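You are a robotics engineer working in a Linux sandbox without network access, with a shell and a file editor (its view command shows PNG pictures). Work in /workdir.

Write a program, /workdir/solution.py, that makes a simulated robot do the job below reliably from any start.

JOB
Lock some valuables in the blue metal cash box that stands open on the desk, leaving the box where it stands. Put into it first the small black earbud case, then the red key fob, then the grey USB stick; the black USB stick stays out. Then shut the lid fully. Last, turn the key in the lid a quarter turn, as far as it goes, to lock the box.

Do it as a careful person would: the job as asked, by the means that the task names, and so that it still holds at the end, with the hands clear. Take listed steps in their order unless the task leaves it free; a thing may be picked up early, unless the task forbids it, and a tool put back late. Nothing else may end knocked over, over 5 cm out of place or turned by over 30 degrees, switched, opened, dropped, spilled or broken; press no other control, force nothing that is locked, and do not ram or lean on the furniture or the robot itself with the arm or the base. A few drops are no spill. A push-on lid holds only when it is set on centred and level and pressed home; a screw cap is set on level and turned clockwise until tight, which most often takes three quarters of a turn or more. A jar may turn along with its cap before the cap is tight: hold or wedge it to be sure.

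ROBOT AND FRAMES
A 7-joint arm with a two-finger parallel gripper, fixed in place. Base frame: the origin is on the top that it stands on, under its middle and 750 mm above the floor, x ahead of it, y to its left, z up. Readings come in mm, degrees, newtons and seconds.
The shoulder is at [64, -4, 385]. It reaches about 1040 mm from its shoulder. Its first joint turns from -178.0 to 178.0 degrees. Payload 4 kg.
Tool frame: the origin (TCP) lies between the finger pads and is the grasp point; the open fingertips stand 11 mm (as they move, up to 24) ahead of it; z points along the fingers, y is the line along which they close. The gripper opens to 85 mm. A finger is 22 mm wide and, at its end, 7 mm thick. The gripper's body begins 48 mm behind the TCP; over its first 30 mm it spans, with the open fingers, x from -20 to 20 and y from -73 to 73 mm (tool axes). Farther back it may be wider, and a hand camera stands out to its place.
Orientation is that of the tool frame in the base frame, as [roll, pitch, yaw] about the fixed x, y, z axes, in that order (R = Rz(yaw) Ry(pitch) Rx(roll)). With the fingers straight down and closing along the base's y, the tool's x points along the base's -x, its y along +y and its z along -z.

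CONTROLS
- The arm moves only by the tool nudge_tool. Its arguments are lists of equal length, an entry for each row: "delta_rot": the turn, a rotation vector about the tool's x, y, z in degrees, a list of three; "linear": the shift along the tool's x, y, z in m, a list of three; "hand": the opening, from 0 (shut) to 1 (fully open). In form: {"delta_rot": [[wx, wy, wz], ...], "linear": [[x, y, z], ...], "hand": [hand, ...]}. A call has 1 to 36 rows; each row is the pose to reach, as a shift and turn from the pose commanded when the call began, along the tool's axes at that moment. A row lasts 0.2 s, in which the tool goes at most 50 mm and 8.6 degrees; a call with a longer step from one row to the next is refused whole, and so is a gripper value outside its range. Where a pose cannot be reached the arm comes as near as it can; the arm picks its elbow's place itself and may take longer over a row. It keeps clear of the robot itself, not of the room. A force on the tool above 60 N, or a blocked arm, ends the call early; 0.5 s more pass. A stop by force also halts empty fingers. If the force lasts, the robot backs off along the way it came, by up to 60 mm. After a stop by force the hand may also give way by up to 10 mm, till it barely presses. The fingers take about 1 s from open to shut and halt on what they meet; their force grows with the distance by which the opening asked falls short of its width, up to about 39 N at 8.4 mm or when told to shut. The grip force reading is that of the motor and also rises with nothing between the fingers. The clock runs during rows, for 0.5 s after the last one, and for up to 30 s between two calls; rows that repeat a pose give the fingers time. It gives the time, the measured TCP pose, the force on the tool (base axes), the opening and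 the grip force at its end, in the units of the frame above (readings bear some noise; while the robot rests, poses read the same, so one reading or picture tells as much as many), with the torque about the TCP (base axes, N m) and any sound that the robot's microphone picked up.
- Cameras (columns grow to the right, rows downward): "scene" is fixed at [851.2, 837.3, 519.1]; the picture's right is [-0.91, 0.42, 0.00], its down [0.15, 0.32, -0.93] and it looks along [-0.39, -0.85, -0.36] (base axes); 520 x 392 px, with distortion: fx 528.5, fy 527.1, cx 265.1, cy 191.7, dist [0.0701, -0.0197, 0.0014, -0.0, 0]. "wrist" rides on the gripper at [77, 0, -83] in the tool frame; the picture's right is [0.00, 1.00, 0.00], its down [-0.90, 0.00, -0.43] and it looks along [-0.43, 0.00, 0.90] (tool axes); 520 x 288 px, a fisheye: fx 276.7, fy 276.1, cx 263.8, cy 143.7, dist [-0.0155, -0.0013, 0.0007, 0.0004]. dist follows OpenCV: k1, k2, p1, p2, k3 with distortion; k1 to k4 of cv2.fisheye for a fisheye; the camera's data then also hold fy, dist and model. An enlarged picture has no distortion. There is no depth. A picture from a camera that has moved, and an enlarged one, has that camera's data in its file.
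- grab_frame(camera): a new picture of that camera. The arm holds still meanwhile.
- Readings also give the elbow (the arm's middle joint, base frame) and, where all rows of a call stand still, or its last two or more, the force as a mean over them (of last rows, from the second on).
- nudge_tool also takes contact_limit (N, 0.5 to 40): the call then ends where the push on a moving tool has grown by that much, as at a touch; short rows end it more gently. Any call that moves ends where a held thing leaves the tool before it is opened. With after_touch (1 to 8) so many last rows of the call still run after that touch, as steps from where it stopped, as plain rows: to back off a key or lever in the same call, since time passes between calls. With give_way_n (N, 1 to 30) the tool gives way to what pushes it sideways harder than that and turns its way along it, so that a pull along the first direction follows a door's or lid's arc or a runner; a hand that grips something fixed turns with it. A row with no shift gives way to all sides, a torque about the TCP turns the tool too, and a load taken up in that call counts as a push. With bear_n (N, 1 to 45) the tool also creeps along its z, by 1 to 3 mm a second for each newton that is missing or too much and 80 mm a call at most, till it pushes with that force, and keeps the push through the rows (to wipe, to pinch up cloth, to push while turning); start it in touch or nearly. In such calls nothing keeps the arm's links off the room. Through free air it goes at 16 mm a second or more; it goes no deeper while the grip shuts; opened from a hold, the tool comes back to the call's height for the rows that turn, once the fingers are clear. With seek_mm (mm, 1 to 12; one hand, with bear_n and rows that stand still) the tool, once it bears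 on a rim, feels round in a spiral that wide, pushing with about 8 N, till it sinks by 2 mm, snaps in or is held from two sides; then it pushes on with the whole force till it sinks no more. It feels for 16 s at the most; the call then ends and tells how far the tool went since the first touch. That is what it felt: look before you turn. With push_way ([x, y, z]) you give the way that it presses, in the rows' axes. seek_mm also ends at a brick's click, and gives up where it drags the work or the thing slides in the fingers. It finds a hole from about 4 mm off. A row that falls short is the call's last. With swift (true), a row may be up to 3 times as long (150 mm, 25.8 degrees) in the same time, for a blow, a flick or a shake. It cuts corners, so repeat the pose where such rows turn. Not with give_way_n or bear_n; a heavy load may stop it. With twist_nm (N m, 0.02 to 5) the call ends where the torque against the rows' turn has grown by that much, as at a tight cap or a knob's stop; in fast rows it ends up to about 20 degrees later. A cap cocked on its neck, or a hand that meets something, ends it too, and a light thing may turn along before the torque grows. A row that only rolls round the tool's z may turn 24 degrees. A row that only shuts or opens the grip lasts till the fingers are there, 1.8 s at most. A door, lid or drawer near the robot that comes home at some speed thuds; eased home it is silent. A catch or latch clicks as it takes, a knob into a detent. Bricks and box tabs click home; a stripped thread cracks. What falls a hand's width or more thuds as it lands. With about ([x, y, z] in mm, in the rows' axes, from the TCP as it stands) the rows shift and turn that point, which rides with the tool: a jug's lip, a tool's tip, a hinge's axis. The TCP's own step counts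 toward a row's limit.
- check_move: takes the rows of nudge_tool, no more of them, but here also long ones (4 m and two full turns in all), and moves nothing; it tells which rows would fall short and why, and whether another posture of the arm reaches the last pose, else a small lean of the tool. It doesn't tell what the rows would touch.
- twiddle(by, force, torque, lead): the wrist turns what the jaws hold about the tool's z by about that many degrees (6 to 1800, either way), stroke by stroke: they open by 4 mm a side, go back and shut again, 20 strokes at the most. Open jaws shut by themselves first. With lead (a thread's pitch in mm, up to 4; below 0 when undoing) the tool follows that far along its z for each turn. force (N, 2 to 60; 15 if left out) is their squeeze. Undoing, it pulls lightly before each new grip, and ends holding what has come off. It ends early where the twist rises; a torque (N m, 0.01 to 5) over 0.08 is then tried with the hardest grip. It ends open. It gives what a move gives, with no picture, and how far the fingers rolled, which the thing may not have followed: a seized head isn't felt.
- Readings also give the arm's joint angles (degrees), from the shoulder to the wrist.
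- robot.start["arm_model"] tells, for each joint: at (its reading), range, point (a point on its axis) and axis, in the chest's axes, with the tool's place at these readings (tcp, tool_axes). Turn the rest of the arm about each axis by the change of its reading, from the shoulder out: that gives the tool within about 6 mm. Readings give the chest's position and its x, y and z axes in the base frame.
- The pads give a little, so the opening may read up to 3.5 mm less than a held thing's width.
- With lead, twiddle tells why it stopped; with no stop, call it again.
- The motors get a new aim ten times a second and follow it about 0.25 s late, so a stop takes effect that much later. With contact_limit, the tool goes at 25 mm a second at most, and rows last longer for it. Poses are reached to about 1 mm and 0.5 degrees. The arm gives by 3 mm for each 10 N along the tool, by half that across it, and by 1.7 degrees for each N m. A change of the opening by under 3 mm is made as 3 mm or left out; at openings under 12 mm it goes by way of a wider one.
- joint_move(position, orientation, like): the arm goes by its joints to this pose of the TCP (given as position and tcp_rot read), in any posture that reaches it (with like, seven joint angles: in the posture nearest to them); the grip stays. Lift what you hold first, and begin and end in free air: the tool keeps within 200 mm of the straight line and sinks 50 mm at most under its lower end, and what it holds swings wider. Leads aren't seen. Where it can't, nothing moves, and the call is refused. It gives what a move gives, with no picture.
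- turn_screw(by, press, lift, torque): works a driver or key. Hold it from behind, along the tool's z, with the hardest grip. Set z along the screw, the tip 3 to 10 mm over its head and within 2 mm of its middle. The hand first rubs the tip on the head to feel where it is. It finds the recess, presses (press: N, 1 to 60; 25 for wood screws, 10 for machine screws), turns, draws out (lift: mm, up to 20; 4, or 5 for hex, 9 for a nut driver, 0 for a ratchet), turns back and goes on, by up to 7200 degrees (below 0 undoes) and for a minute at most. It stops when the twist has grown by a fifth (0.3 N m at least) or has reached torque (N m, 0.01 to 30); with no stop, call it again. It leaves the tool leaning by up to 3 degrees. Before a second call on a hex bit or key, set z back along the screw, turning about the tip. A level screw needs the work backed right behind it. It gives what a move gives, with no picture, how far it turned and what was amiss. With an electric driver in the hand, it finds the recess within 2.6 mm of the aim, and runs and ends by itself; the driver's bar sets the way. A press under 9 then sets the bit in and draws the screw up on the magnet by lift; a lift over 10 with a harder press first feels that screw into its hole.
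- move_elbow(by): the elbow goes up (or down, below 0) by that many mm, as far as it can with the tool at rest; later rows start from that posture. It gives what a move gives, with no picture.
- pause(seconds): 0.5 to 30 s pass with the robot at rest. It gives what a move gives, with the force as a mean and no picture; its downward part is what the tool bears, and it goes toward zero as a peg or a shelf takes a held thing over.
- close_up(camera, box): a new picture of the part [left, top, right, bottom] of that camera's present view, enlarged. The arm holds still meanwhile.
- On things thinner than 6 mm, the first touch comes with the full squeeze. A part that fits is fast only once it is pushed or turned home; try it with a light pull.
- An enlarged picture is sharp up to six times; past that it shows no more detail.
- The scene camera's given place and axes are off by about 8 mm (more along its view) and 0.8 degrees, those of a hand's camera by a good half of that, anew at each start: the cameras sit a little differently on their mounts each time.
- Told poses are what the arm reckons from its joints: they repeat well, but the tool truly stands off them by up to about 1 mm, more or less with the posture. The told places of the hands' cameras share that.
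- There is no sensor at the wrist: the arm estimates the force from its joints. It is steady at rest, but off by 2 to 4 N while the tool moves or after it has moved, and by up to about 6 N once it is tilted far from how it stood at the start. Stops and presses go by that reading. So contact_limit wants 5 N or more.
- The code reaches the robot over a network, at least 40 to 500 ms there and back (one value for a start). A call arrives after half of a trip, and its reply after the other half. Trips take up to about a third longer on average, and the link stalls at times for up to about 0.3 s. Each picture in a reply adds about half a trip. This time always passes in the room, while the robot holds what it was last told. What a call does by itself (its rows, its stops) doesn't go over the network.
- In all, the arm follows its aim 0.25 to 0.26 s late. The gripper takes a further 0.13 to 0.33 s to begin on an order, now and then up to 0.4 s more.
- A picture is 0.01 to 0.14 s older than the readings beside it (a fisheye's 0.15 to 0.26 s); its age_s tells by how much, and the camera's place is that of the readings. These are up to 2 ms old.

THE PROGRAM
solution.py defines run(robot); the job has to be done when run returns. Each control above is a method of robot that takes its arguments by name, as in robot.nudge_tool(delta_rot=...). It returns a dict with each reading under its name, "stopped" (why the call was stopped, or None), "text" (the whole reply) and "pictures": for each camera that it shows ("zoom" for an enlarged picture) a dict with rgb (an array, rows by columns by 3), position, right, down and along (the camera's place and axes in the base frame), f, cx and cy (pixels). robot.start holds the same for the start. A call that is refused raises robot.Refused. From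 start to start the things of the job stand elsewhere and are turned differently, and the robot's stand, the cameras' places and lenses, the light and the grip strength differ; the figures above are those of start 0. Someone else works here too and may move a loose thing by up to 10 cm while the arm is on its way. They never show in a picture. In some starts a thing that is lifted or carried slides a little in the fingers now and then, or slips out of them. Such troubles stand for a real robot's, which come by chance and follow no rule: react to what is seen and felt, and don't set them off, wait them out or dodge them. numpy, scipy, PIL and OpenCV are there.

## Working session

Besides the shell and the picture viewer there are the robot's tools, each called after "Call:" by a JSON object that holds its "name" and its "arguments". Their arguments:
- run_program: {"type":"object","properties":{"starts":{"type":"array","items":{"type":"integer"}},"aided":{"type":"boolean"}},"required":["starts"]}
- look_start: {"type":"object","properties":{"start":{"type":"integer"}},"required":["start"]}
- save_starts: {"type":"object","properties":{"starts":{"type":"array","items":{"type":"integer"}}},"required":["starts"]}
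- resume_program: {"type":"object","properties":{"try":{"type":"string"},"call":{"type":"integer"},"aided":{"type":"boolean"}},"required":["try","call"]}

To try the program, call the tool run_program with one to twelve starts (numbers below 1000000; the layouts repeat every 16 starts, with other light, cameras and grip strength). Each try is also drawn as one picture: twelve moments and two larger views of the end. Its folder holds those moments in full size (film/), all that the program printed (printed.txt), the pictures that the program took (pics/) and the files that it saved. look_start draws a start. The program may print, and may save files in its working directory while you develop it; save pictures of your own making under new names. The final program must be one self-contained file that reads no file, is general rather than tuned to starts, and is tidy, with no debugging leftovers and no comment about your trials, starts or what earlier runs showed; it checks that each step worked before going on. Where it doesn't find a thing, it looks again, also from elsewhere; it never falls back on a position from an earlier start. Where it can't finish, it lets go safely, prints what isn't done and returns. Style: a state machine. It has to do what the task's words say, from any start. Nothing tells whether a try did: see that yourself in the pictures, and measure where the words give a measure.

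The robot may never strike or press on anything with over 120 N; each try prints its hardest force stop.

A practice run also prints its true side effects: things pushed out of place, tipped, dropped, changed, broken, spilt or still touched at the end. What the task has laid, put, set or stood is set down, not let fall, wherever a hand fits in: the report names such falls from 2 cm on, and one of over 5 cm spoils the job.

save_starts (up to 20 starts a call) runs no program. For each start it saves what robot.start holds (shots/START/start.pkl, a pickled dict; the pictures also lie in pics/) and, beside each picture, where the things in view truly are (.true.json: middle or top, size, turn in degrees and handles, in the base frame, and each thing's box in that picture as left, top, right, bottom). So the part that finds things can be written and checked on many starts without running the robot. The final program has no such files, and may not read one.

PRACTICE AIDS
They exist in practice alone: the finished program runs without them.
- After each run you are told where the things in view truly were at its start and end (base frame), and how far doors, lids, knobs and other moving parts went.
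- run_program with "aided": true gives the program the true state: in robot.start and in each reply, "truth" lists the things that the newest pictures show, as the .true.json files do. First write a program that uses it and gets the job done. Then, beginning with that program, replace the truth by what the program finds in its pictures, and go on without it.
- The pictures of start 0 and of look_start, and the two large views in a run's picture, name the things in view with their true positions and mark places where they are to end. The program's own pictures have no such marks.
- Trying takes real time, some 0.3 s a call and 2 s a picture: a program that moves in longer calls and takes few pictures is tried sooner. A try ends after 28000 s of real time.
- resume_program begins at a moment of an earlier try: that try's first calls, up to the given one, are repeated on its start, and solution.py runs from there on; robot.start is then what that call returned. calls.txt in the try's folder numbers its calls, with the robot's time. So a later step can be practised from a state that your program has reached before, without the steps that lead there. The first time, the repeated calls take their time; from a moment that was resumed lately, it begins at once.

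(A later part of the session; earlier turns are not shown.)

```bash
        """Sees the box from near, from two sides, to learn how the cameras truly sit."""
        eyes, middle = self.eyes, self.room.box[:3, 3] + (0, 0, 40)
        eyes.box_views.append(eyes.look(eyes.scene, middle + (0, 0, 60), 200))
        for anew in (False, True):
            self.face(middle, 280, anew)
            eyes.box_views.append(eyes.look(eyes.wrist, middle, 190))
        if not (eyes.measure_box(spot_of(self.room.box)) and eyes.see_furniture()):
            return State.SURVEY
        eyes.guess_things(self.loose())
        return State.FIND

    def find(self):
        """Looks for the next thing where it was last, then all over the desk, twice."""
        thing, eyes, room = self.waiting[0], self.eyes, self.room
        last = self.arm.pose[:3, 3] if self.left_at is None else self.left_at
        last = room.ground(room.things[thing][:3, 3] if thing in room.things else last)
        for distance in (400, 320):
            places = np.vstack([last, room.desk_places(last)])
            while len(places):
                with contextlib.suppress(NoRoom):
                    self.face(places[0], distance)
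                    view, shown = eyes.see_things(self.loose(), places[0], 200)
                    eyes.see_clutter(view)
                    if thing in shown:
                        inside = room.in_box(room.things[thing][:3, 3])
                        return State.CHECK_THING if inside else State.APPROACH
                    searched = view.shows(places) & (np.abs(places - places[0]).max(1) < 175)
                    places = np.vstack([places[0], places[~searched]])
                places = places[norms(places - places[0]) > 1]
        raise Trouble(f'{thing.name} is not to be seen')

    def grips(self, thing):
        """For each way across the thing, the best grip that has room."""
        where, height = self.room.things[thing], thing.size[2]
        flip, tilt, lean = combinations((0, 180), range(-45, 46, 5), (-12, -6, 0, 6, 12))
        penalties = (np.abs(tilt) / 6 + np.abs(lean) / 2) * (25 / height) ** 0.5
        for across in (0, -30, 30, -60, 60, 90) if thing.oval else (0, 90):
            span = thing.span(across)
            poses = where @ spin(z=flip + across) @ pinch(height, tilt, lean, span)
            moves = poses[:, None] @ shift(z=-self.HOVER * np.array([1, 0.5, 0.2, 0]))
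            with contextlib.suppress(NoRoom):
                best, posture, cost = self.planner.choose(
                    moves, penalties, self.arm.posture, span + self.PLAY,
                    blocks=[self.room.blocks(but=[thing])] * 4)
                yield Grip(cost + abs(across) / (12 if thing.oval else 1), span, poses[best], posture)

    def approach(self):
        """Goes to just before the thing, and makes sure that it still lies as it did."""
        thing, arm, room = self.waiting[0], self.arm, self.room
        where = room.things[thing]
        grip = min(self.grips(thing), key=lambda option: option.cost, default=None)
        if grip is None:
            self.face(where[:3, 3], 400, anew=True)
            return State.FIND
        if arm.opening > grip.span + self.PLAY + 3:
            arm.grip(grip.span + self.PLAY)
        self.go(grip.hover_posture)
        if arm.opening < grip.span + self.PLAY - 3:
            arm.grip(grip.span + self.PLAY)
        self.left_at = where[:3, 3]
        if thing not in self.eyes.see_things(self.loose(), where[:3, 3], 110)[1]:
            return State.FIND
        moved = spot_of(room.things[thing]) - spot_of(where)
        if norms(moved[:2]) > 4 or abs(wrapped(moved[2], 180)) > (20 if thing.oval else 7):
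            return State.APPROACH
        self.span, self.target = grip.span, shift(*moved[:2]) @ grip.pose
        return State.GRASP

    def grasp(self):
        """Takes the thing and lifts it; the opening tells whether it is held."""
        thing, arm, hover = self.waiting[0], self.arm, self.arm.aim
        if arm.line(self.target, 5, contact_limit=10):
            arm.grip(0)
            if thing.size[1] - 6 < arm.width < self.span + 6:
                self.held = np.linalg.inv(arm.pose) @ self.room.things.pop(thing)
                arm.load = thing.balls(self.held)
                arm.line(hover, 10)
                if self.holding():
                    return State.CARRY
            else:
                arm.grip(self.span + self.PLAY)
        arm.line(hover, 10)
        return State.FIND

    def carry(self):
        """Brings the thing over a free spot in the box, and makes sure of the box from there."""
        box = self.room.box
        x, y, yaw = combinations(range(-63, 64, 7), range(-42, 43, 7), range(0, 360, 45))
        self.hover_over(box @ shift(x, y, TRAY_FLOOR) @ spin(z=yaw),
                        RANDOM.uniform(size=len(x)) - np.hypot(x, y) / 12)
        if self.held is None:
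            return State.FIND
        self.eyes.see_box([LID_OPEN])
        return State.SET_DOWN if norms((self.room.box - box)[:2, 3]) < 3 else State.CARRY

    def set_down(self):
        return State.CHECK_THING if self.lay_down() else State.CARRY

    def check_thing(self):
        """Looks into the box, from a second side if need be, for the thing that was put there."""
        thing, eyes, room = self.waiting[0], self.eyes, self.room
        stowed = [other for other in room.things if other not in self.loose()]
        for anew in (False, True):
            self.face(room.box[:3, 3] + (0, 0, 20), 300, anew)
            eyes.see_box([LID_OPEN])
            shown = eyes.see_things([thing, *stowed], room.ground(room.box[:3, 3]), 125)[1]
            if thing in shown and room.in_box(room.things[thing][:3, 3]):
                self.waiting.pop(0)
                self.left_at = None
                return State.FIND if self.waiting else State.CLOSE_LID
        return State.FIND

    def close_lid(self):
        """Pinches the ends of the lid's tab, so that it can pivot, and eases the lid home."""
        arm, room = self.arm, self.room
        width = TAB.high[0] - TAB.low[0]

        def arc(angles, flip, first, last, lean):
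            tab = placed(lid_frame(room.box, angles), [(0, -158, 5.5)])[:, 0]
            return (shift(*tab.T) @ spin(z=spot_of(room.box)[2])
                    @ spin(x=last + (first - last) * angles / LID_OPEN) @ spin(y=lean)
                    @ shift(y=-8) @ spin(z=90 + flip) @ DOWN @ shift(z=2 - fingertip(width)))

        options = combinations((0, 180), range(-30, 41, 10), range(0, 31, 10), range(-15, 16, 5)).T
        moves = np.array([arc(np.linspace(room.lid, 0, 7), *option) for option in options])
        moves = np.hstack([moves[:, :1] @ shift(z=-45), moves, moves[:, -1:] @ shift(z=-60)])
        best, posture, _ = self.planner.choose(
            moves, np.abs(options[:, 1:] - (0, 15, 0)) @ (0.1, 0.1, 0.4), arm.posture,
            width + self.PLAY, blocks=[room.fixtures()] * moves.shape[1], least=12)
        arm.grip(width + self.PLAY)
        self.go(posture)
        if arm.line(moves[best, 1], 5, contact_limit=10):
            arm.grip(width - 2)
            angles = np.r_[np.arange(room.lid, 6, -3), np.linspace(min(room.lid, 5.5), -1.2, 16)]
            if arm.follow(arc(np.r_[angles, -1.2, -1.2], *options[best])):
                arm.line(arc(np.array([0.5]), *options[best])[0])
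                room.lid = 0
            arm.grip(width + self.PLAY)
        arm.line(arm.aim @ shift(z=-60), 12)
        return State.CHECK_LID

    def check_lid(self):
        eyes, room = self.eyes, self.room
        self.face(room.box[:3, 3] + (0, 0, 70), 260)
        eyes.see_box([0, 8, 20, LID_OPEN])
        if abs(room.lid) > 2.5:
            return State.CLOSE_LID
        room.lid = 0
        return State.CHECK_KEY

    def turn_key(self):
        """Takes the key by its flat faces and turns it anticlockwise to its stop."""
        arm, room, thickness = self.arm, self.room, KEY.size[1]
        seat = lid_frame(room.box, 0) @ KEY_SEAT

        def twist(turns, flip, lean):
            return (shift(*seat[:3, 3] + (0, 0, 3)) @ self.leaning(seat[:3, 3], lean)
                    @ spin(z=spot_of(seat)[2] + flip + turns) @ DOWN
                    @ shift(z=-fingertip(thickness)))

        first, stop = self.key_turn * (self.key_turn > 8), 94.5
        options = combinations((0, 180), range(0, 13, 3)).T
        moves = np.array([twist(np.linspace(first, stop, 5), *option) for option in options])
        moves = np.hstack([moves[:, :1] @ shift(z=-50), moves])
        best, posture, _ = self.planner.choose(
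            moves, options[:, 1], arm.posture, 25,
            blocks=[room.fixtures() + [LID.at(lid_frame(room.box, 0))]] * moves.shape[1])
        arm.grip(25)
        self.go(posture)
        if arm.line(moves[best, 1], 5, contact_limit=10):
            arm.grip(0)
            if 1 < arm.width < thickness + 4:
                turns = first + (stop - first) * np.sin(np.linspace(0, np.pi / 2, 28)) ** 2
                if arm.follow(twist(np.r_[first, turns, stop, stop], *options[best]) @ shift(z=3)):
                    arm.follow(twist(np.full(2, stop - 2), *options[best]))
            arm.grip(25)
        arm.line(arm.aim @ shift(z=-70), 12)
        return State.CHECK_LID

    def check_key(self):
        """Looks at the key from above, with the hand well clear of the box."""
        for anew in (False, True):
            self.face((lid_frame(self.room.box, 0) @ KEY_SEAT)[:3, 3], 240, anew)
            self.key_turn = self.eyes.see_key()
            if self.key_turn is not None:
                if self.key_turn < 82:
                    return State.TURN_KEY
                print('The three things are in the box, its lid is shut and its key is turned.')
                return State.END
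        raise Trouble('the key is not to be seen')

    def give_up(self):
        """Says what is left, lays down what the hand holds, and draws back."""
        arm, room = self.arm, self.room
        left = [f'put in {thing.name}' for thing in self.waiting]
        print('Not done:', ', '.join(left + ['shut the lid'] * bool(room.lid) + ['turn the key']))
        if self.held is not None:
            places = room.desk_places(arm.pose[:3, 3])
            places = places[(room.overhang(places) == 0) & ~room.in_box(places)]
            index, yaw = combinations(range(len(places)), range(0, 360, 45))
            self.hover_over(shift(*places[index.astype(int)].T) @ spin(z=yaw), index / 10)
            if self.held is not None and not self.lay_down():
                raise Trouble('there is no place to lay it down')
        arm.grip(arm.width + 10)
        arm.line(shift(z=40) @ arm.aim, contact_limit=10)
        return State.END


def run(robot):
    Job(robot).run()
E
sed -i 's/^import copy$/import contextlib\nimport copy/' src/a_geometry.py
cat > dev/wrap2.py <<'E'


# ======== dev: logging only
import pickle, time, builtins, traceback
LOG = []
def print(*a):
    LOG.append(' '.join(map(str, a)))
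np.set_printoptions(precision=1, suppress=True, linewidth=170)
NAMES = {CASE: 'earbud case', FOB: 'key fob', GREY_STICK: 'USB stick', BLACK_STICK: 'black'}
def tframe(t):
    return shift(z=t['foot_top_z'][0]) @ standing(*t['centre'][:2], t['yaw'] + 90 * (t['name'] in ('USB stick', 'black')))
def terr(F, t, period=360):
    d = spot_of(np.linalg.inv(tframe(t)) @ F); d[2] = wrapped(d[2], period); return d
class Spy:
    def __init__(s, robot):
        s.r = robot; s.start = robot.start; s.Refused = robot.Refused; s.T = {}; s.pics = []; s.tag = ''; s.n = 0; s.last = robot.start; s.upd(robot.start)
    def upd(s, r):
        st = [t for t in r.get('truth') or [] if t['name'] == 'USB stick']
        if len(st) == 2: st[1]['name'] = 'black'
        elif len(st) == 1 and 'black' in s.T and np.linalg.norm(np.subtract(st[0]['centre'], s.T['black']['centre'])) < 12: st[0]['name'] = 'black'
        for t in r.get('truth') or []:
            o = s.T.get(t['name'])
            mine = hasattr(type(s), 'x') or ('job' in s.__dict__ and s.job.waiting and NAMES[s.job.waiting[0]] == t['name'] and s.tag in ('CARRY', 'SET_DOWN', 'CHECK_THING'))
            if o and 'coin' not in t['name'] and 'box ' not in t['name'] and 'cord' not in t['name'] and np.abs(np.subtract(o['centre'], t['centre'])).max() > 4 and not mine:
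                print('   MOVED', t['name'], o['centre'], t['centre'], t.get('tilt'), s.tag, s.n)
            s.T[t['name']] = t
    def __getattr__(s, k):
        def f(**kw):
            s.n += 1
            try: r = getattr(s.r, k)(**kw)
            except s.Refused as e: print('   REFUSED', s.n, k, e); raise
            s.upd(r); j = s.job
            if k == 'close_up':
                p = dict(r['pictures']['zoom']); p.update(camera=kw['camera'], tag=s.tag, T=dict(s.T), seen=r.get('truth'), pose=j.arm.pose, width=j.arm.width, load=j.arm.load, n=s.n, todo=len(j.waiting), room=dict(j.room.__dict__, things={t.name: w for t, w in j.room.things.items()})); s.pics.append(p)
            else:
                s.last = r
                if j.held is not None and k == 'joint_move': print('     via', np.round(r['position']), r['grip_width'], r['time_s'])
                if r.get('stopped') or r.get('heard'): print('   STOP', s.n, k, r['position'], r['ft_force'], r['grip_width'], str(r['stopped'])[:60], r.get('heard'))
                elif s.tag in ('CLOSE_LID', 'TURN_KEY') and len(kw.get('hand', ())) > 12: print('     row', s.n, r['position'], r['ft_force'], r['wrist_torque'], r['grip_width'])
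            return r
        return f
def logged(fn, say):
    def f(*a, **k):
        r = fn(*a, **k); say(r, *a, **k); return r
    return f
def run(robot):
    global fit, locate, search
    spy = Spy(robot); spy.job = job = Job(spy); T = spy.T; keep = fit, locate, search
    def on_locate(r, view, thing, centre, half, *a):
        if half > 300: return
        n = NAMES.get(thing)
        if r[1] > 0.2 or thing in job.waiting[:1]: print('   see', thing.name, '%.2f' % r[1], spot_of(r[0]) if r[1] else '', ('err', terr(r[0], T[n], thing.period)) if r[1] and n in T else '')
    def on_fit(r, views, shape, *a):
        print('   fit', len(views), r[0], '%.3f' % r[1], ('err', terr(standing(*r[0][:3]), T['cash box'])) if shape is box_shape and 'cash box' in T else '', *((job.eyes.wrist.error, job.eyes.scene.error) if len(a) > 4 else ()))
    fit, locate, search = logged(fit, on_fit), logged(locate, on_locate), logged(search, lambda r, *a: print('   search', r[0], '%.2f' % r[1]))
    job.eyes.guess_things = logged(job.eyes.guess_things, lambda r, *a: print('   guess', [(t.name[4:9], spot_of(w)) for t, w in job.room.things.items()]))
    job.eyes.see_clutter = logged(job.eyes.see_clutter, lambda r, *a: print('   clutter', [(int(b.low[0]), int(b.low[1]), int(b.high[0]), int(b.high[1])) for b in job.room.clutter]))
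    def state(name):
        fn = getattr(job, name.lower())
        def f():
            spy.tag = name; a = job.arm; extra = ()
            if not job.waiting and 'cash box key' in T: extra = ('lid', T['cash box lid']['now'], 'key', T['cash box key']['now'], T['cash box']['centre'], T['cash box']['yaw'])
            if name == 'SET_DOWN' and NAMES[job.waiting[0]] in T:
                t = T[NAMES[job.waiting[0]]]; extra = ('slid', placed(np.linalg.inv(a.pose), [t['centre']])[0] - placed(job.held, [(0, 0, job.waiting[0].size[2] / 2)])[0], t['tilt'])
            print(name, spy.n, spy.last['time_s'], a.pose[:3, 3].round(), a.posture.round(), 'w', a.width, 'cpu %.0f' % (time.process_time() - t0), *extra)
            return fn()
        setattr(job, name.lower(), f)
    for st in State:
        if st is not State.END: state(st.name)
    t0 = time.process_time()
    try: job.run()
    except Exception: print(traceback.format_exc()); builtins.print('CRASH')
    finally:
        fit, locate, search = keep
        builtins.print(LOG[-1][:150])
        open('log.txt', 'w').write('\n'.join(LOG) + '\n'); LOG.clear()
        for p in spy.pics: p['rgb'] = cv2.imencode('.png', p['rgb'])[1]
        for p in spy.pics: p['room']['clutter'] = [tuple(b) for b in p['room']['clutter']]
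        pickle.dump(dict(pics=spy.pics, desk=job.room.desk, start={k: v for k, v in robot.start.items()}), open('log.pkl', 'wb'))
E
python3 - <<'E'
s=open('/workdir/dev/off.py').read()
s=s.replace("S.hand_outline(p['pose'],p['width'],p['load'])","S.Arm.outline(types.SimpleNamespace(pose=p['pose'],width=p['width'],load=p['load']))")
open('/workdir/dev/off.py','w').write(s)
E
cat > dev/t19.py <<'E'
# replay the perception of the survey on old runs
from off import *
import time
ims=[]
for name in sys.argv[1:] or UNIQ:
    V,L=runlog(name); t=time.time(); R=room(int(name.split('start')[1])); rm=S.Room()
    e=S.Eyes.__new__(S.Eyes); e.room=rm; e.scene,e.wrist=sorted({v.camera for v in V},key=lambda c:c.name)
    W=[v for v in V if v.p['tag'] in('SURVEY','CALIBRATE')]; T=tframe(W[-1].p['T']['cash box'])
    e.overviews=[W[k] for k in (0,1,2,4,6,8)]; e.box_views=[W[k] for k in (3,5,7,9,10,11)]; e.desk_views=[]
    sup=[]; f0=S.fit
    def f(*a): r=f0(*a); sup.append(r[1]); return r
    S.fit=f
    sp=e.spot_box(); ok=e.measure_box(sp),e.see_furniture(); t1=time.time(); e.guess_things([S.CASE,S.FOB,S.GREY_STICK,S.BLACK_STICK]); t2=time.time()
    print(name,ok,np.array(sup)*100,'box',err(rm.box,T),'mon',err(rm.monitor,R@S.shift(537,-109)),'desk',err(rm.desk,R@S.shift(445,-65)),round(t1-t,1),round(t2-t1,1))
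    print('    guess',[(n,err(rm.things[th],truth(W[-1],n),th.period)) for th,n in ((S.CASE,'earbud case'),(S.FOB,'key fob'),(S.GREY_STICK,'USB stick'),(S.BLACK_STICK,'black')) if th in rm.things and n in W[-1].p['T']])
    for v in V:
        if v.p['tag']=='FIND': e.see_clutter(v.without(rm.furniture()+rm.box_parts())); print('    clutter',[tuple(map(int,(*b.low[:2],*b.high[:2]))) for b in rm.clutter]); break
    out=[]
    for v in V:
        if v.p['tag'] in('CARRY','CLOSE_LID','CHECK_LID','CHECK_KEY') and v.focus<700:
            Tb=tframe(v.p['T']['cash box']); lid=v.p['T']['cash box lid']['now']
            val,s=f0([v],S.box_shape,S.BLUE,[*S.spot_of(rm.box),100*(lid>50)],(2,2,1,2),(10,6,4,2.5)); s2=f0([v],S.box_shape,S.BLUE,[*S.spot_of(rm.box)+(40,-30,5),100*(lid>50)],(2,2,1,2),(10,6,4,2.5))[1]
            out.append('%s %.1f %.2f(%.2f)'%(err(S.standing(*val[:3]),Tb),val[3]-lid,s,s2))
        elif v.p['tag'] in('CHECK_LID','CHECK_KEY'):
            seat=S.lid_frame(tframe(v.p['T']['cash box']),0)@S.KEY_SEAT; F,s=S.locate(v,S.KEY,seat[:3,3],5,.5,S.TRAY.at(rm.box))
            out.append('KEY %s %.2f now %s'%(err(F,seat,180) if s else None,s,v.p['T']['cash box key']['now']))
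    print('    ',' | '.join(out)); S.fit=f0
E
cd dev; OMP_NUM_THREADS=1 python3 t19.py
```

```text
011_start0 (np.True_, np.True_) [12.5  3.4  0.9] box [ 0.1 -1.  -0.3] mon [ 4.4 -3.5 -0.6] desk [-4.   3.4  0. ] 3.3 19.5
    guess [('earbud case', array([  5.8,  -1.2, -23. ])), ('key fob', array([-0.2,  1.3,  1. ])), ('USB stick', array([ 2.1, -1.5,  0. ]))]
    clutter [(408, -252, 588, -96), (516, -60, 588, -12)]
     [ 0.3 -0.9 -0.2] 0.0 0.04(0.00) | [ 0.  -1.4 -0.3] -0.1 0.11(0.00) | [-0.5 -0.3 -0. ] 0.7 0.08(0.00) | [ 0.8 -0.8 -0.2] 0.2 0.07(0.00) | [-1.2  1.   0.1] -0.0 0.07(0.00) | KEY [-3.2  0.1  2. ] 0.40 now 90.0 | KEY [ -1.   -1.8 -90. ] 0.52 now 0.0 | [-0.1  1.2 -2.1] -0.2 0.02(0.00) | KEY None 0.00 now 0.0
014_start3 (np.True_, np.True_) [12.3  3.5  0.8] box [-1.  -1.2  0. ] mon [-2.   3.9 -1.1] desk [-0.7  4.5  0.1] 3.5 19.2
    guess [('earbud case', array([ -2.7,  -1. , -27. ])), ('key fob', array([-1.4, -1.6, -2. ])), ('USB stick', array([ 3.5, -0.7,  0. ]))]
    clutter [(408, -252, 588, -96), (516, -72, 588, 0)]
     [-0.9 -0.6  0.3] 0.0 0.12(0.01) | [ 0.6 -0.7  0. ] 0.1 0.10(0.00) | [-0.7  0.4  0. ] 0.0 0.05(0.00) | [-1.7 -0.9 -0. ] -0.0 0.17(0.00) | [-0.4 -1.9  0.3] -0.2 0.13(0.01) | KEY [-2.   0.4 -2. ] 0.49 now 90.0 | KEY [  0.7   0.2 -88. ] 0.49 now -0.0 | [ 0.1 -1.1  0.1] -0.8 0.08(0.01) | KEY None 0.00 now -0.0
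014_start7 (np.True_, np.True_) [11.4  5.8  1.4] box [-0.2  0.   0.3] mon [-0.4  2.7 -1.2] desk [-6.6  3.2 -0.1] 3.3 18.3
    guess [('earbud case', array([-0.3,  5.3, 21. ])), ('key fob', array([-1.6, -1.9, -4. ])), ('USB stick', array([-0.2, -1.6,  0. ]))]
    clutter [(408, -240, 564, -96), (540, -72, 588, -24)]
     [-0.6 -0.7  0.2] 0.0 0.14(0.00) | [0.  0.2 0.3] -0.0 0.09(0.00) | [-0.2 -0.2  0.3] 0.0 0.08(0.01) | [-0.3  0.   0.5] 0.1 0.17(0.01) | [ 0.1  0.7 -0.1] 0.5 0.12(0.00) | KEY [0.  0.5 3. ] 0.45 now 90.0 | KEY [ -0.6  -0.9 -90. ] 0.56 now 0.0 | [ 1.3  0.7 -1.2] 0.3 0.06(0.00) | KEY [ 0.  0. 84.] 0.36 now 0.0
015_start1 (np.True_, np.True_) [16.2  3.4  1.2] box [ 0.9 -0.4 -0.1] mon [-0.2  0.2  0.3] desk [-2.9  4.2  0. ] 2.9 17.1
    guess [('earbud case', array([ 1.7, 10.9, 30. ])), ('key fob', array([0.7, 0.4, 4. ])), ('USB stick', array([ 1.3, -0.4,  0. ])), ('black', array([ 3.8, -0.4,  0. ]))]
    clutter [(396, -228, 588, -96)]
     [ 0.7 -0.3 -0.2] 0.0 0.09(0.00) | [ 0.1 -0.1 -0.3] 0.2 0.11(0.00) | [ 0.2  0.1 -0.2] -0.1 0.15(0.00) | [ 1.8 -0.3 -0.1] 0.5 0.22(0.01) | [ 0.9 -0.2  0.1] 0.4 0.14(0.00) | KEY [-0.4 -0.6  5. ] 0.41 now 90.0 | KEY [ 0.4  0.6 87. ] 0.43 now -0.0 | [ 0.4  0.3 -0.4] 0.5 0.13(0.01) | KEY None 0.00 now -0.0
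015_start2 (np.True_, np.True_) [13.5  3.7  1.3] box [ 0.8 -1.9  0. ] mon [ 0.9  1.7 -0.5] desk [-6.8  4.5  0. ] 2.7 17.3
    guess [('earbud case', array([-306.9, -165.1,   61. ])), ('key fob', array([-1. , -1.3,  0. ])), ('USB stick', array([ 1. , -1.8,  0. ]))]
    clutter [(516, -84, 588, 0)]
     [ 0.7 -2.  -0.2] -0.1 0.14(0.01) | [ 0.  -1.8  0.2] -0.1 0.13(0.00) | [ 0.2 -1.9  0.1] -0.0 0.16(0.00) | [ 1.1 -1.6  0.1] 0.1 0.27(0.01) | [ 1.1 -0.6 -0.1] 0.1 0.15(0.01) | KEY [-0.8 -1.3 -3. ] 0.45 now 90.0 | KEY [  0.1  -0.7 -89. ] 0.51 now 0.0 | [ 1.  -0.9 -0. ] 0.0 0.10(0.00) | KEY [ -0.7  -0.1 -89. ] 0.47 now 0.0
015_start4 (np.True_, np.True_) [12.4  3.6  1.1] box [ 0.7 -0.1 -0.3] mon [ 1.5 -2.  -0.2] desk [-3.   2.4  0.1] 2.8 18.2
    guess [('earbud case', array([ 3.7, -2.7, -8. ])), ('key fob', array([-0.5, -1.1, -1. ])), ('USB stick', array([ 1.5, -1.3, -3. ]))]
    clutter [(420, -168, 480, -96), (504, -84, 588, 0)]
     [1.8 1.1 0. ] 0.4 0.09(0.01) | [ 1.5  0.6 -0.3] -0.2 0.14(0.00) | [ 0.6  0.5 -0.3] -0.2 0.15(0.00) | [ 0.5 -0.1 -0.2] -0.2 0.25(0.02) | [ 0.7 -0.1 -0.3] 0.2 0.15(0.00) | KEY [ 0.2 -0.4 -2. ] 0.47 now 90.0 | KEY [  0.2  -1.6 -89. ] 0.55 now 0.0 | [ 2.3  0.6 -1.9] 0.1 0.05(0.00) | KEY [  0.7  -0.2 -89. ] 0.43 now 0.0
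015_start5 (np.True_, np.True_) [12.4  3.8  0.7] box [-1.2 -1.1 -0.4] mon [ 0.1 -0.2  0.1] desk [-5.9  3.7  0.2] 3.3 18.2
    guess [('earbud case', array([ -3.1,  -8.6, -37. ])), ('key fob', array([-3.6, -1.7,  0. ])), ('USB stick', array([ 1.8, -0.9,  0. ]))]
    clutter [(420, -228, 588, -96), (516, -84, 588, -12)]
     [ 0.2 -0.4 -0.4] 0.2 0.15(0.00) | [ 0.3 -0.3 -0.2] 0.4 0.13(0.01) | [-0.5  0.2 -0.4] 0.0 0.07(0.00) | [-1.3 -1.3 -0.3] -0.0 0.15(0.01) | [-0.8 -0.9  0.1] -0.8 0.10(0.00) | KEY [-2.5  0.4 -4. ] 0.37 now 90.0 | KEY [-0.5  0.1 89. ] 0.55 now 0.1 | [ 3.7 -6.4 -4.5] -0.8 0.01(0.01) | KEY [ 0. -0. 89.] 0.42 now 0.1
015_start8 (np.True_, np.True_) [13.7  2.6  1. ] box [ 0.5 -1.2  0.5] mon [6.1 2.6 0.8] desk [0.5 3.6 0.1] 3.6 20.3
    guess [('earbud case', array([ 2.5,  4.3, 55. ])), ('key fob', array([-2.7, -1.8, -2. ])), ('USB stick', array([-0.6,  0.5,  0. ])), ('black', array([1.9, 0.5, 0. ]))]
    clutter [(528, -60, 576, -12)]
     [ 0.3 -0.8  0.5] 0.3 0.16(0.01) | [ 0.2 -0.6  0.3] -0.1 0.14(0.01) | [-0.6 -0.9  0.4] -0.2 0.15(0.01) | [ 0.4 -1.1  0.5] -0.0 0.24(0.02) | [ 0.4 -0.2  0.2] 0.2 0.15(0.00) | KEY [-3.9 -0.8  0. ] 0.46 now 90.0 | KEY [-0.5  0.2 87. ] 0.56 now 0.0 | [ 0.6 -0.8 -0.7] -0.0 0.09(0.01) | KEY [-0.8 -0.8 87. ] 0.34 now 0.0
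015_start9 (np.True_, np.True_) [15.5  2.1  0.6] box [0.  0.1 0. ] mon [ 1.8 -1.3  0. ] desk [-5.7  3.6 -0.2] 3.4 19.3
    guess [('earbud case', array([-13.2, 413.7, -50. ])), ('key fob', array([ 0.6,  2. , -2. ])), ('USB stick', array([ 1.9, -0.7,  0. ]))]
    clutter [(396, -240, 588, -84), (516, -84, 588, 0)]
     [0.2 1.8 0. ] 0.0 0.08(0.00) | [ 0.4 -0.3 -0.1] -0.0 0.15(0.01)
```

```bash
cd /workdir && wc -l src/* && cat src/a_geometry.py src/b_motion.py
```

```text
  151 src/a_geometry.py
  279 src/b_motion.py
  271 src/c_vision.py
  230 src/d_room.py
  360 src/e_job.py
 1291 total
"""Lock an earbud case, a key fob and a grey USB stick in the cash box.

Lengths are in mm and angles in degrees. A frame is a 4 x 4 matrix in the
robot's base frame, whose z = 0 is the desk top. The constants are the sizes of
the parts; where the parts stand is found in the pictures.
"""
import collections
import contextlib
import copy
import enum
import itertools
from typing import NamedTuple

import cv2
import numpy as np
from scipy import ndimage, optimize, sparse, spatial
from scipy.spatial.transform import Rotation


class Trouble(Exception):
    """A step did not work."""


class NoRoom(Trouble):
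    """There is no pose, or no way to it, that keeps clear of the room."""


# ---------------------------------------------------------------- geometry

def frame(origin, axes):
    result = np.eye(4)
    result[:3, :3], result[:3, 3] = np.transpose(axes), origin
    return result


def shift(x=0.0, y=0.0, z=0.0):
    offset = np.stack(np.broadcast_arrays(x, y, z), -1)
    result = np.tile(np.eye(4), offset.shape[:-1] + (1, 1))
    result[..., :3, 3] = offset
    return result


def spin(x=0.0, y=0.0, z=0.0):
    """The frame turned by a rotation vector."""
    vector = np.stack(np.broadcast_arrays(x, y, z), -1)
    result = np.tile(np.eye(4), vector.shape[:-1] + (1, 1))
    turn = Rotation.from_rotvec(np.radians(vector.reshape(-1, 3)))
    result[..., :3, :3] = turn.as_matrix().reshape(vector.shape[:-1] + (3, 3))
    return result


def standing(x, y, yaw):
    """The frame of something that stands on the desk."""
    return shift(x, y) @ spin(z=yaw)


def spot_of(where):
    """The x, y and yaw of a frame."""
    return np.array([*where[:2, 3], np.degrees(np.arctan2(where[1, 0], where[0, 0]))])


def placed(where, points):
    return np.asarray(points) @ np.swapaxes(where[..., :3, :3], -1, -2) + where[..., None, :3, 3]


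def turn_vector(where):
    return Rotation.from_matrix(where[..., :3, :3]).as_rotvec(degrees=True)


def norms(vectors):
    return np.linalg.norm(vectors, axis=-1)


def wrapped(angle, period=360):
    return (angle + period / 2) % period - period / 2


def combinations(*choices):
    """One array for each list of choices; together they hold every combination."""
    return np.array(list(itertools.product(*choices)), float).T


class Block(NamedTuple):
    """A cuboid. Its corners are rounded by `corner` in plan and by `edge` in height."""
    low: tuple
    high: tuple
    corner: float = 0.0
    edge: float = 0.0
    where: np.ndarray = np.eye(4)

    def at(self, where):
        return self._replace(where=where @ self.where)

    def grown(self, margin):
        return self._replace(low=np.subtract(self.low, margin), high=np.add(self.high, margin))

    def hull(self):
        """Points whose convex hull is the block."""
        quarter = np.linspace(0, np.pi / 2, 7) if self.corner else [0]
        *side, around, up = combinations((-1, 1), (-1, 1), (-1, 1), quarter, quarter[::3])
        side = np.transpose(side)
        reach = self.corner - self.edge * (1 - np.cos(up))
        inset = np.column_stack([self.corner - reach * np.cos(around),
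                                 self.corner - reach * np.sin(around),
                                 self.edge * (1 - np.sin(up))])
        return placed(self.where, np.where(side > 0, self.high, self.low) - side * inset)

    def distance(self, points):
        """The distance of points from the block, below 0 inside it."""
        middle = placed(self.where, [np.add(self.high, self.low) / 2])[0]
        local = self.where[:3, :3].T @ (points.reshape(-1, 3) - middle).T
        beyond = np.abs(local) - np.subtract(self.high, self.low)[:, None] / 2
        outside = np.sqrt((np.maximum(beyond, 0) ** 2).sum(0))
        return (outside + np.minimum(beyond.max(0), 0)).reshape(points.shape[:-1])

    def under(self, points):
        """Whether the block, which stands level, lies under or over each of the points."""
        return self.grown((0, 0, 5000)).distance(points) < 0


DOWN = spin(y=180)
RANDOM = np.random.default_rng(0)

# The cash box: x runs along the hinge, y towards it.
TRAY = Block((-100, -74.5, 0), (100, 74.5, 60), 10, 1)
TRAY_WALLS = (Block((-100, -75, 0), (100, -72, 60)), Block((-100, 72, 0), (100, 78, 62)),
              Block((-100, -75, 0), (-97, 75, 60)), Block((97, -75, 0), (100, 75, 60)))
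TRAY_FLOOR = 5
HINGE = shift(0, 77, 61)
LID = Block((-100, -152, 0), (100, -2, 9), 3, 3)
LID_OPEN = 100
TAB = Block((-25, -172, 2.5), (25, -152, 8.5))
KEY_SEAT = shift(0, -122, 13) @ spin(z=90)

# The desk and the monitor: y points to the user.
DESK = Block((-600, -260, -30), (600, 260, 0))
WALLS = (Block((-2000, -500, 0), (2000, -270, 2000)), Block((610, -500, 0), (900, 2000, 2000)),
         Block((-900, -500, 0), (-650, 2000, 2000)))
SCREEN = Block((-270, -9, 100), (270, 9, 422))
MONITOR = (SCREEN, Block((-210, -45, 120), (210, -9, 400)), Block((-35, -78, 0), (35, -9, 300)))
MONITOR_FOOT = Block((-118, -111, 0), (118, 59, 12))

# The robot's own plate, column and post.
STAND = (Block((-85, -132, 0), (118, 217, 100)), Block((14, -46, 0), (106, 46, 435)),
         Block((-78, 144, 0), (-22, 200, 1500)))


def lid_frame(box, angle):
    return box @ HINGE @ spin(x=-np.asarray(angle))


# ------------------------------------------------------------------ motion

FULL_OPENING = 85
NO_LOAD = np.zeros((0, 4))
BODY_BALLS = np.array([(0, 0, -122, 42), (0, 0, -160, 42), (0, 0, -200, 42), (0, 0, -238, 44),
                       (0, 0, -275, 50), (0, 0, -310, 58), (-40, 0, -98, 24), (83, 0, -100, 22),
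                       (55, 0, -112, 16), (58, -25, -152, 26), (58, 25, -152, 26)], float)


def fingertip(width):
    """How far the fingertips stand ahead of the TCP."""
    return np.sqrt(57 ** 2 - (width / 2 - 6) ** 2) - 33


def finger_balls(width):
    """Balls (x, y, z, radius) in the tool frame that cover the fingers and the palm."""
    tip, half = fingertip(width), width / 2
    quarter = np.array([(7.5, half + 3.5, tip - 3.5, 3.5), (4, half + 7, tip - 14, 7),
                        (4, half + 7, tip - 29, 7), (9, half + 25, tip - 48, 9),
                        (7, 50 + width / 12, -62 - width / 4, 14)])
    palm = [(0, y, -71, 24) for y in (-22, 0, 22)]
    return np.vstack([quarter * (x, y, 1, 1) for x in (-1, 1) for y in (-1, 1)] + [palm])


def pinch(height, tilt, lean, width):
    """The tool frame that grips a thing of this height and width, in the frame of its foot."""
    slant = np.radians(np.abs(tilt))
    depth = (height / 2 - 2.5 - 11 * np.sin(slant)) / np.cos(slant)
    rise = height / 2 + width / 2 * np.sin(np.radians(np.abs(lean)))
    return shift(z=rise) @ DOWN @ spin(y=tilt) @ shift(z=depth - fingertip(width)) @ spin(x=lean)


def hand_clearance(tools, width, load, blocks):
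    """The least distance of the hand and its load from the blocks, and of its body from the desk."""
    balls = np.vstack([BODY_BALLS, finger_balls(width), load])
    centres = placed(tools, balls[:, :3])
    gaps = centres[..., 2].copy()
    gaps[:, len(BODY_BALLS):] += 35
    for block in blocks:
        np.minimum(gaps, block.distance(centres), out=gaps)
    return (gaps - balls[:, 3]).min(1)


class Chain:
    """The arm's kinematics, for many postures at a time."""
    FOREARM = np.array([(0.17, 46), (0.34, 46), (0.5, 46), (0.67, 48), (0.84, 54), (1, 68)])
    UPPER_ARM = np.array([(0.15, 55), (0.3, 50), (0.45, 50)])

    def __init__(self, start):
        model, chest = start['arm_model'], frame(start['chest position'], start['chest axes'])
        self.zero = np.array(model['at'], float)
        self.low, self.high = np.transpose(model['range'])
        self.points = placed(chest, model['point'])
        self.axes = np.array(model['axis']) @ chest[:3, :3].T
        self.axes /= norms(self.axes)[:, None]
        self.tool = chest @ frame(model['tcp'], model['tool_axes'])

    def forward(self, postures):
        """The tool frames, and the joints' points and axes."""
        moved, points, axes = np.eye(4)[None], [], []
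        for point, axis, angle in zip(self.points, self.axes, np.radians(postures - self.zero).T):
            cross = np.cross(np.eye(3), axis)
            twist = np.zeros((4, 4))
            twist[:3, :3], twist[:3, 3] = cross, -cross @ point
            moved = moved @ (np.eye(4) + np.sin(angle)[:, None, None] * twist
                             + (1 - np.cos(angle))[:, None, None] * (twist @ twist))
            points.append(moved[:, :3, :3] @ point + moved[:, :3, 3])
            axes.append(moved[:, :3, :3] @ axis)
        return moved @ self.tool, np.stack(points, 1), np.stack(axes, 1)

    def solve(self, postures, goals, steps=10):
        """The postures nearest to the given ones that reach the goals, and which of them do."""
        for _ in range(steps):
            tools, points, axes = self.forward(postures)
            turn = turn_vector(goals[:, :3, :3] @ np.swapaxes(tools[:, :3, :3], 1, 2))
            miss = np.hstack([(goals[:, :3, 3] - tools[:, :3, 3]) / 1000, np.radians(turn)])
            effect = np.concatenate([np.cross(axes, tools[:, None, :3, 3] - points) / 1000, axes], 2)
            square = np.swapaxes(effect, 1, 2) @ effect + 1e-4 * np.eye(6)
            change = np.degrees(effect @ np.linalg.solve(square, miss[..., None]))[..., 0]
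            change /= np.maximum(1, np.abs(change).max(1, keepdims=True) / 30)
            postures = np.clip(postures + change, self.low, self.high)
        return postures, (np.abs(miss).max(1) < 3e-4) & (self.slack(postures) > 0.7)

    def slack(self, postures):
        """How far the nearest joint is from its limit."""
        return np.minimum(postures - self.low, self.high - postures).min(1)

    def guess(self, goals, swivel):
        """Elbow-up postures from which to solve for the goals."""
        wrist = placed(goals, [(0, 0, -310)])[:, 0] - self.points[0]
        bearing = np.degrees(np.arctan2(wrist[:, 1], wrist[:, 0]))
        yaw = np.degrees(np.arctan2(-goals[:, 0, 1], goals[:, 1, 1]))
        postures = np.tile([0.0, 30, 0, 90, 0, 60, 0], (len(goals), 1))
        postures[:, 0], postures[:, 2] = bearing - 0.6 * swivel, swivel
        postures[:, 6] = wrapped(180 - bearing + yaw)
        return postures

    def clearance(self, postures, blocks):
        """The least distance of the arm's links from the blocks."""
        joints = self.forward(postures)[1]
        shoulder, elbow, wrist = (joints[:, None, k] for k in (1, 3, 5))
        centres = np.hstack([wrist + self.FOREARM[:, :1] * (elbow - wrist),
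                             elbow + self.UPPER_ARM[:, :1] * (shoulder - elbow)])
        gaps = np.min([block.distance(centres) for block in blocks], 0)
        return (gaps - np.r_[self.FOREARM[:, 1], self.UPPER_ARM[:, 1]]).min(1)


class Planner:
    """Chooses postures, and ways between them, that keep clear of the room."""
    LEVERS = np.array([9, 9, 5, 7, 4, 5, 1.5])  # mm that the arm sweeps for a degree of each joint

    def __init__(self, chain, room):
        self.chain, self.room = chain, room

    def choose(self, moves, penalties, now, width, load=NO_LOAD, blocks=None, least=2, ample=60):
        """The best of many moves, each a row of tool frames: its index, first posture and cost.

        `blocks` holds the obstacles for each step of a move, where they are not the room's.
        The hand needs a gap of `least`, and gains nothing by more than `ample`.
        """
        blocks = blocks or [self.room.blocks()] * moves.shape[1]
        index, gaps = np.arange(len(moves)), np.full(len(moves), float(ample))
        for step in reversed(range(len(blocks))):
            gaps = np.minimum(gaps, hand_clearance(moves[index, step], width, load, blocks[step]))
            index, gaps = self.remaining(gaps > least, index, gaps)
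        swivel = np.repeat([0, -40, 40], len(index))
        costs = np.tile(penalties[index] + 100 / np.maximum(gaps, 1), 3) + np.abs(swivel) / 40
        index = np.tile(index, 3)
        first = postures = self.chain.solve(self.chain.guess(moves[index, 0], swivel),
                                            moves[index, 0])[0]
        costs += norms((first - now) * self.LEVERS) / 250
        for step, obstacles in enumerate(blocks):
            postures, reached = self.chain.solve(postures, moves[index, step], 7)
            gaps, slack = self.chain.clearance(postures, obstacles), self.chain.slack(postures)
            costs += (200 / np.clip(gaps, 1, 80) + 10 / np.clip(slack, 1, 10)) / len(blocks)
            index, first, postures, costs = self.remaining(reached & (gaps > 12),
                                                           index, first, postures, costs)
        best = costs.argmin()
        return index[best], first[best], costs[best]

    @staticmethod
    def remaining(good, *arrays):
        if not good.any():
            raise NoRoom('the hand has no room there')
        return [array[good] for array in arrays]

    def route(self, start, goal, width, load=NO_LOAD):
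        """Postures from start to goal; a load is kept low and over the desk."""
        blocks = self.room.blocks()
        nodes = np.array([start, goal])

        def survey(postures):
            tools = self.chain.forward(postures)[0]
            return tools[:, :3, 3], np.minimum(hand_clearance(tools, width, load, blocks),
                                               self.chain.clearance(postures, blocks) - 10)

        def rates(postures):
            places, gaps = survey(postures)
            rate = 1 + (35 / np.maximum(gaps, 3)) ** 2 + np.maximum(70 - places[:, 2], 0) / 5
            if len(load):
                rate += places[:, 2] / 120 + self.room.overhang(places) / 15
            return np.where(gaps > least, rate, np.inf)

        least = min(12, survey(nodes)[1].min() - 1.5)
        for count, spread in ((500, 110), (1500, 170), (3000, 240)):
            nodes = np.vstack([nodes, self.scatter(start, goal, count, spread)])
            node_rates = rates(nodes)
            nodes, node_rates = nodes[node_rates < np.inf], node_rates[node_rates < np.inf]
            path = self.cheapest(nodes, node_rates, rates)
            if path is not None:
                return path
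        raise NoRoom('there is no free way')

    def scatter(self, start, goal, count, spread):
        postures = start + RANDOM.uniform(size=(count, 1)) * (goal - start)
        tools = self.chain.forward(postures)[0]
        noise = RANDOM.normal(size=(7, count)) * spread
        tools = shift(*noise[:3]) @ tools @ spin(*noise[3:6] / [[8], [8], [3]])
        tools[:, 2, 3] = 70 + np.abs(tools[:, 2, 3] - 70)
        postures[:, 2] += noise[6] / 8
        postures = self.chain.solve(postures, tools, 6)[0]
        return np.clip(postures, self.chain.low + 2, self.chain.high - 2)

    def cheapest(self, nodes, node_rates, rates):
        """The cheapest path from node 0 to node 1. Edges are checked only as they are used."""
        scaled = nodes * self.LEVERS
        near = spatial.cKDTree(scaled).query(scaled, min(len(nodes), 20))[1]
        pairs = np.column_stack([np.repeat(np.arange(len(nodes)), near.shape[1]), near.ravel()])
        pairs = np.vstack([pairs, combinations((0, 1), range(len(nodes))).T.astype(int)])
        a, b = np.unique(np.sort(pairs[pairs[:, 0] != pairs[:, 1]]), axis=0).T
        lengths = norms(scaled[a] - scaled[b])
        costs = lengths * np.minimum(node_rates[a], node_rates[b]) + 60
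        unchecked = {pair: k for k, pair in enumerate(zip(a, b))}
        for _ in range(1500):
            graph = sparse.csr_matrix((costs, (a, b)), (len(nodes),) * 2)
            totals, previous = sparse.csgraph.dijkstra(graph, False, 1, True)
            if totals[0] == np.inf:
                return None
            path = [0]
            while path[-1] != 1:
                path.append(previous[path[-1]])
            edges = [tuple(sorted(pair)) for pair in zip(path, path[1:])]
            edges = [unchecked.pop(pair) for pair in edges if pair in unchecked]
            if not edges:
                return nodes[path]
            for k in edges:
                along = np.linspace(nodes[a[k]], nodes[b[k]], int(lengths[k] / 12) + 3)
                costs[k] = lengths[k] * rates(along).mean() + 60
        return None


class Arm:
    """The robot's controls and readings."""

    def __init__(self, robot):
        self.robot, self.chain = robot, Chain(robot.start)
        self.read(robot.start)
        self.aim, self.opening, self.load = self.pose, min(self.width, FULL_OPENING), NO_LOAD

    def read(self, reply):
        turn = Rotation.from_euler('xyz', reply['tcp_rot'], degrees=True)
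        self.pose = frame(reply['position'], turn.as_matrix().T)
        self.posture = np.array(reply['joint angles'], float)
        self.width, self.stopped = reply['grip_width'], reply.get('stopped')
        self.force, self.elbow = np.array(reply['ft_force']), np.array(reply['elbow'])

    def outline(self):
        """Clouds of points that cover the hand and its load."""
        balls, corners = finger_balls(self.width), combinations((-1, 1), (-1, 1), (-1, 1)).T
        fingers = balls[:-3].reshape(2, 2, -1, 4).swapaxes(0, 1)
        groups = [*fingers[:, :, :3], *fingers[:, :, 2:], balls[balls[:, 2] < -60], self.load]
        clouds = [group[..., None, :3] + (0.8 * group[..., None, 3:] + 4) * corners
                  for group in groups if len(group)]
        return [placed(self.pose, cloud.reshape(-1, 3)) for cloud in clouds]

    def follow(self, poses, **options):
        """Goes through the poses, one a row. True unless the robot stopped early."""
        for first in range(0, len(poses), 36):
            rows = np.linalg.inv(self.aim) @ np.array(poses[first:first + 36])
            self.read(self.robot.nudge_tool(
                delta_rot=turn_vector(rows).tolist(), linear=(rows[:, :3, 3] / 1000).tolist(),
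                hand=[self.opening / FULL_OPENING] * len(rows), **options))
            self.aim = self.pose if self.stopped else self.aim @ rows[-1]
            if self.stopped:
                return False
        return True

    def line(self, goal, pace=20, **options):
        """Goes straight to a pose, by `pace` mm a row."""
        step = np.linalg.inv(self.aim) @ goal
        turn = turn_vector(step)
        count = int(max(norms(step[:3, 3]) / pace, norms(turn) / 5)) + 1
        parts = np.r_[np.arange(1, count + 1) / count, 1]
        return self.follow(self.aim @ shift(*np.outer(step[:3, 3], parts))
                           @ spin(*np.outer(turn, parts)), **options)

    def grip(self, opening):
        self.opening = float(np.clip(opening, 0, FULL_OPENING))
        self.follow([self.aim] * 4)

    def swing(self, path):
        """Goes by the joints along a path of postures. True unless it stopped or strayed."""
        for start, end in zip(path, path[1:]):
            pieces = int(np.abs((end - start) / (30, 30, 30, 40, 40, 40, 75)).max()) + 1
            for before, after in itertools.pairwise(np.linspace(start, end, pieces + 1)):
                poses, joints, _ = self.chain.forward(np.linspace(before, after, 25))
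                angles = Rotation.from_matrix(poses[-1, :3, :3]).as_euler('xyz', degrees=True)
                try:
                    self.read(self.robot.joint_move(position=poses[-1, :3, 3].tolist(),
                                                    orientation=angles.tolist(), like=after.tolist()))
                    self.aim = self.pose if self.stopped else poses[-1]
                except self.robot.Refused:
                    self.follow([*poses, poses[-1]])
                if (self.stopped or norms(self.elbow - joints[-1, 3]) > 45
                        or norms(self.pose[:3, 3] - poses[-1, :3, 3]) > 5):
                    return False
        return True
```

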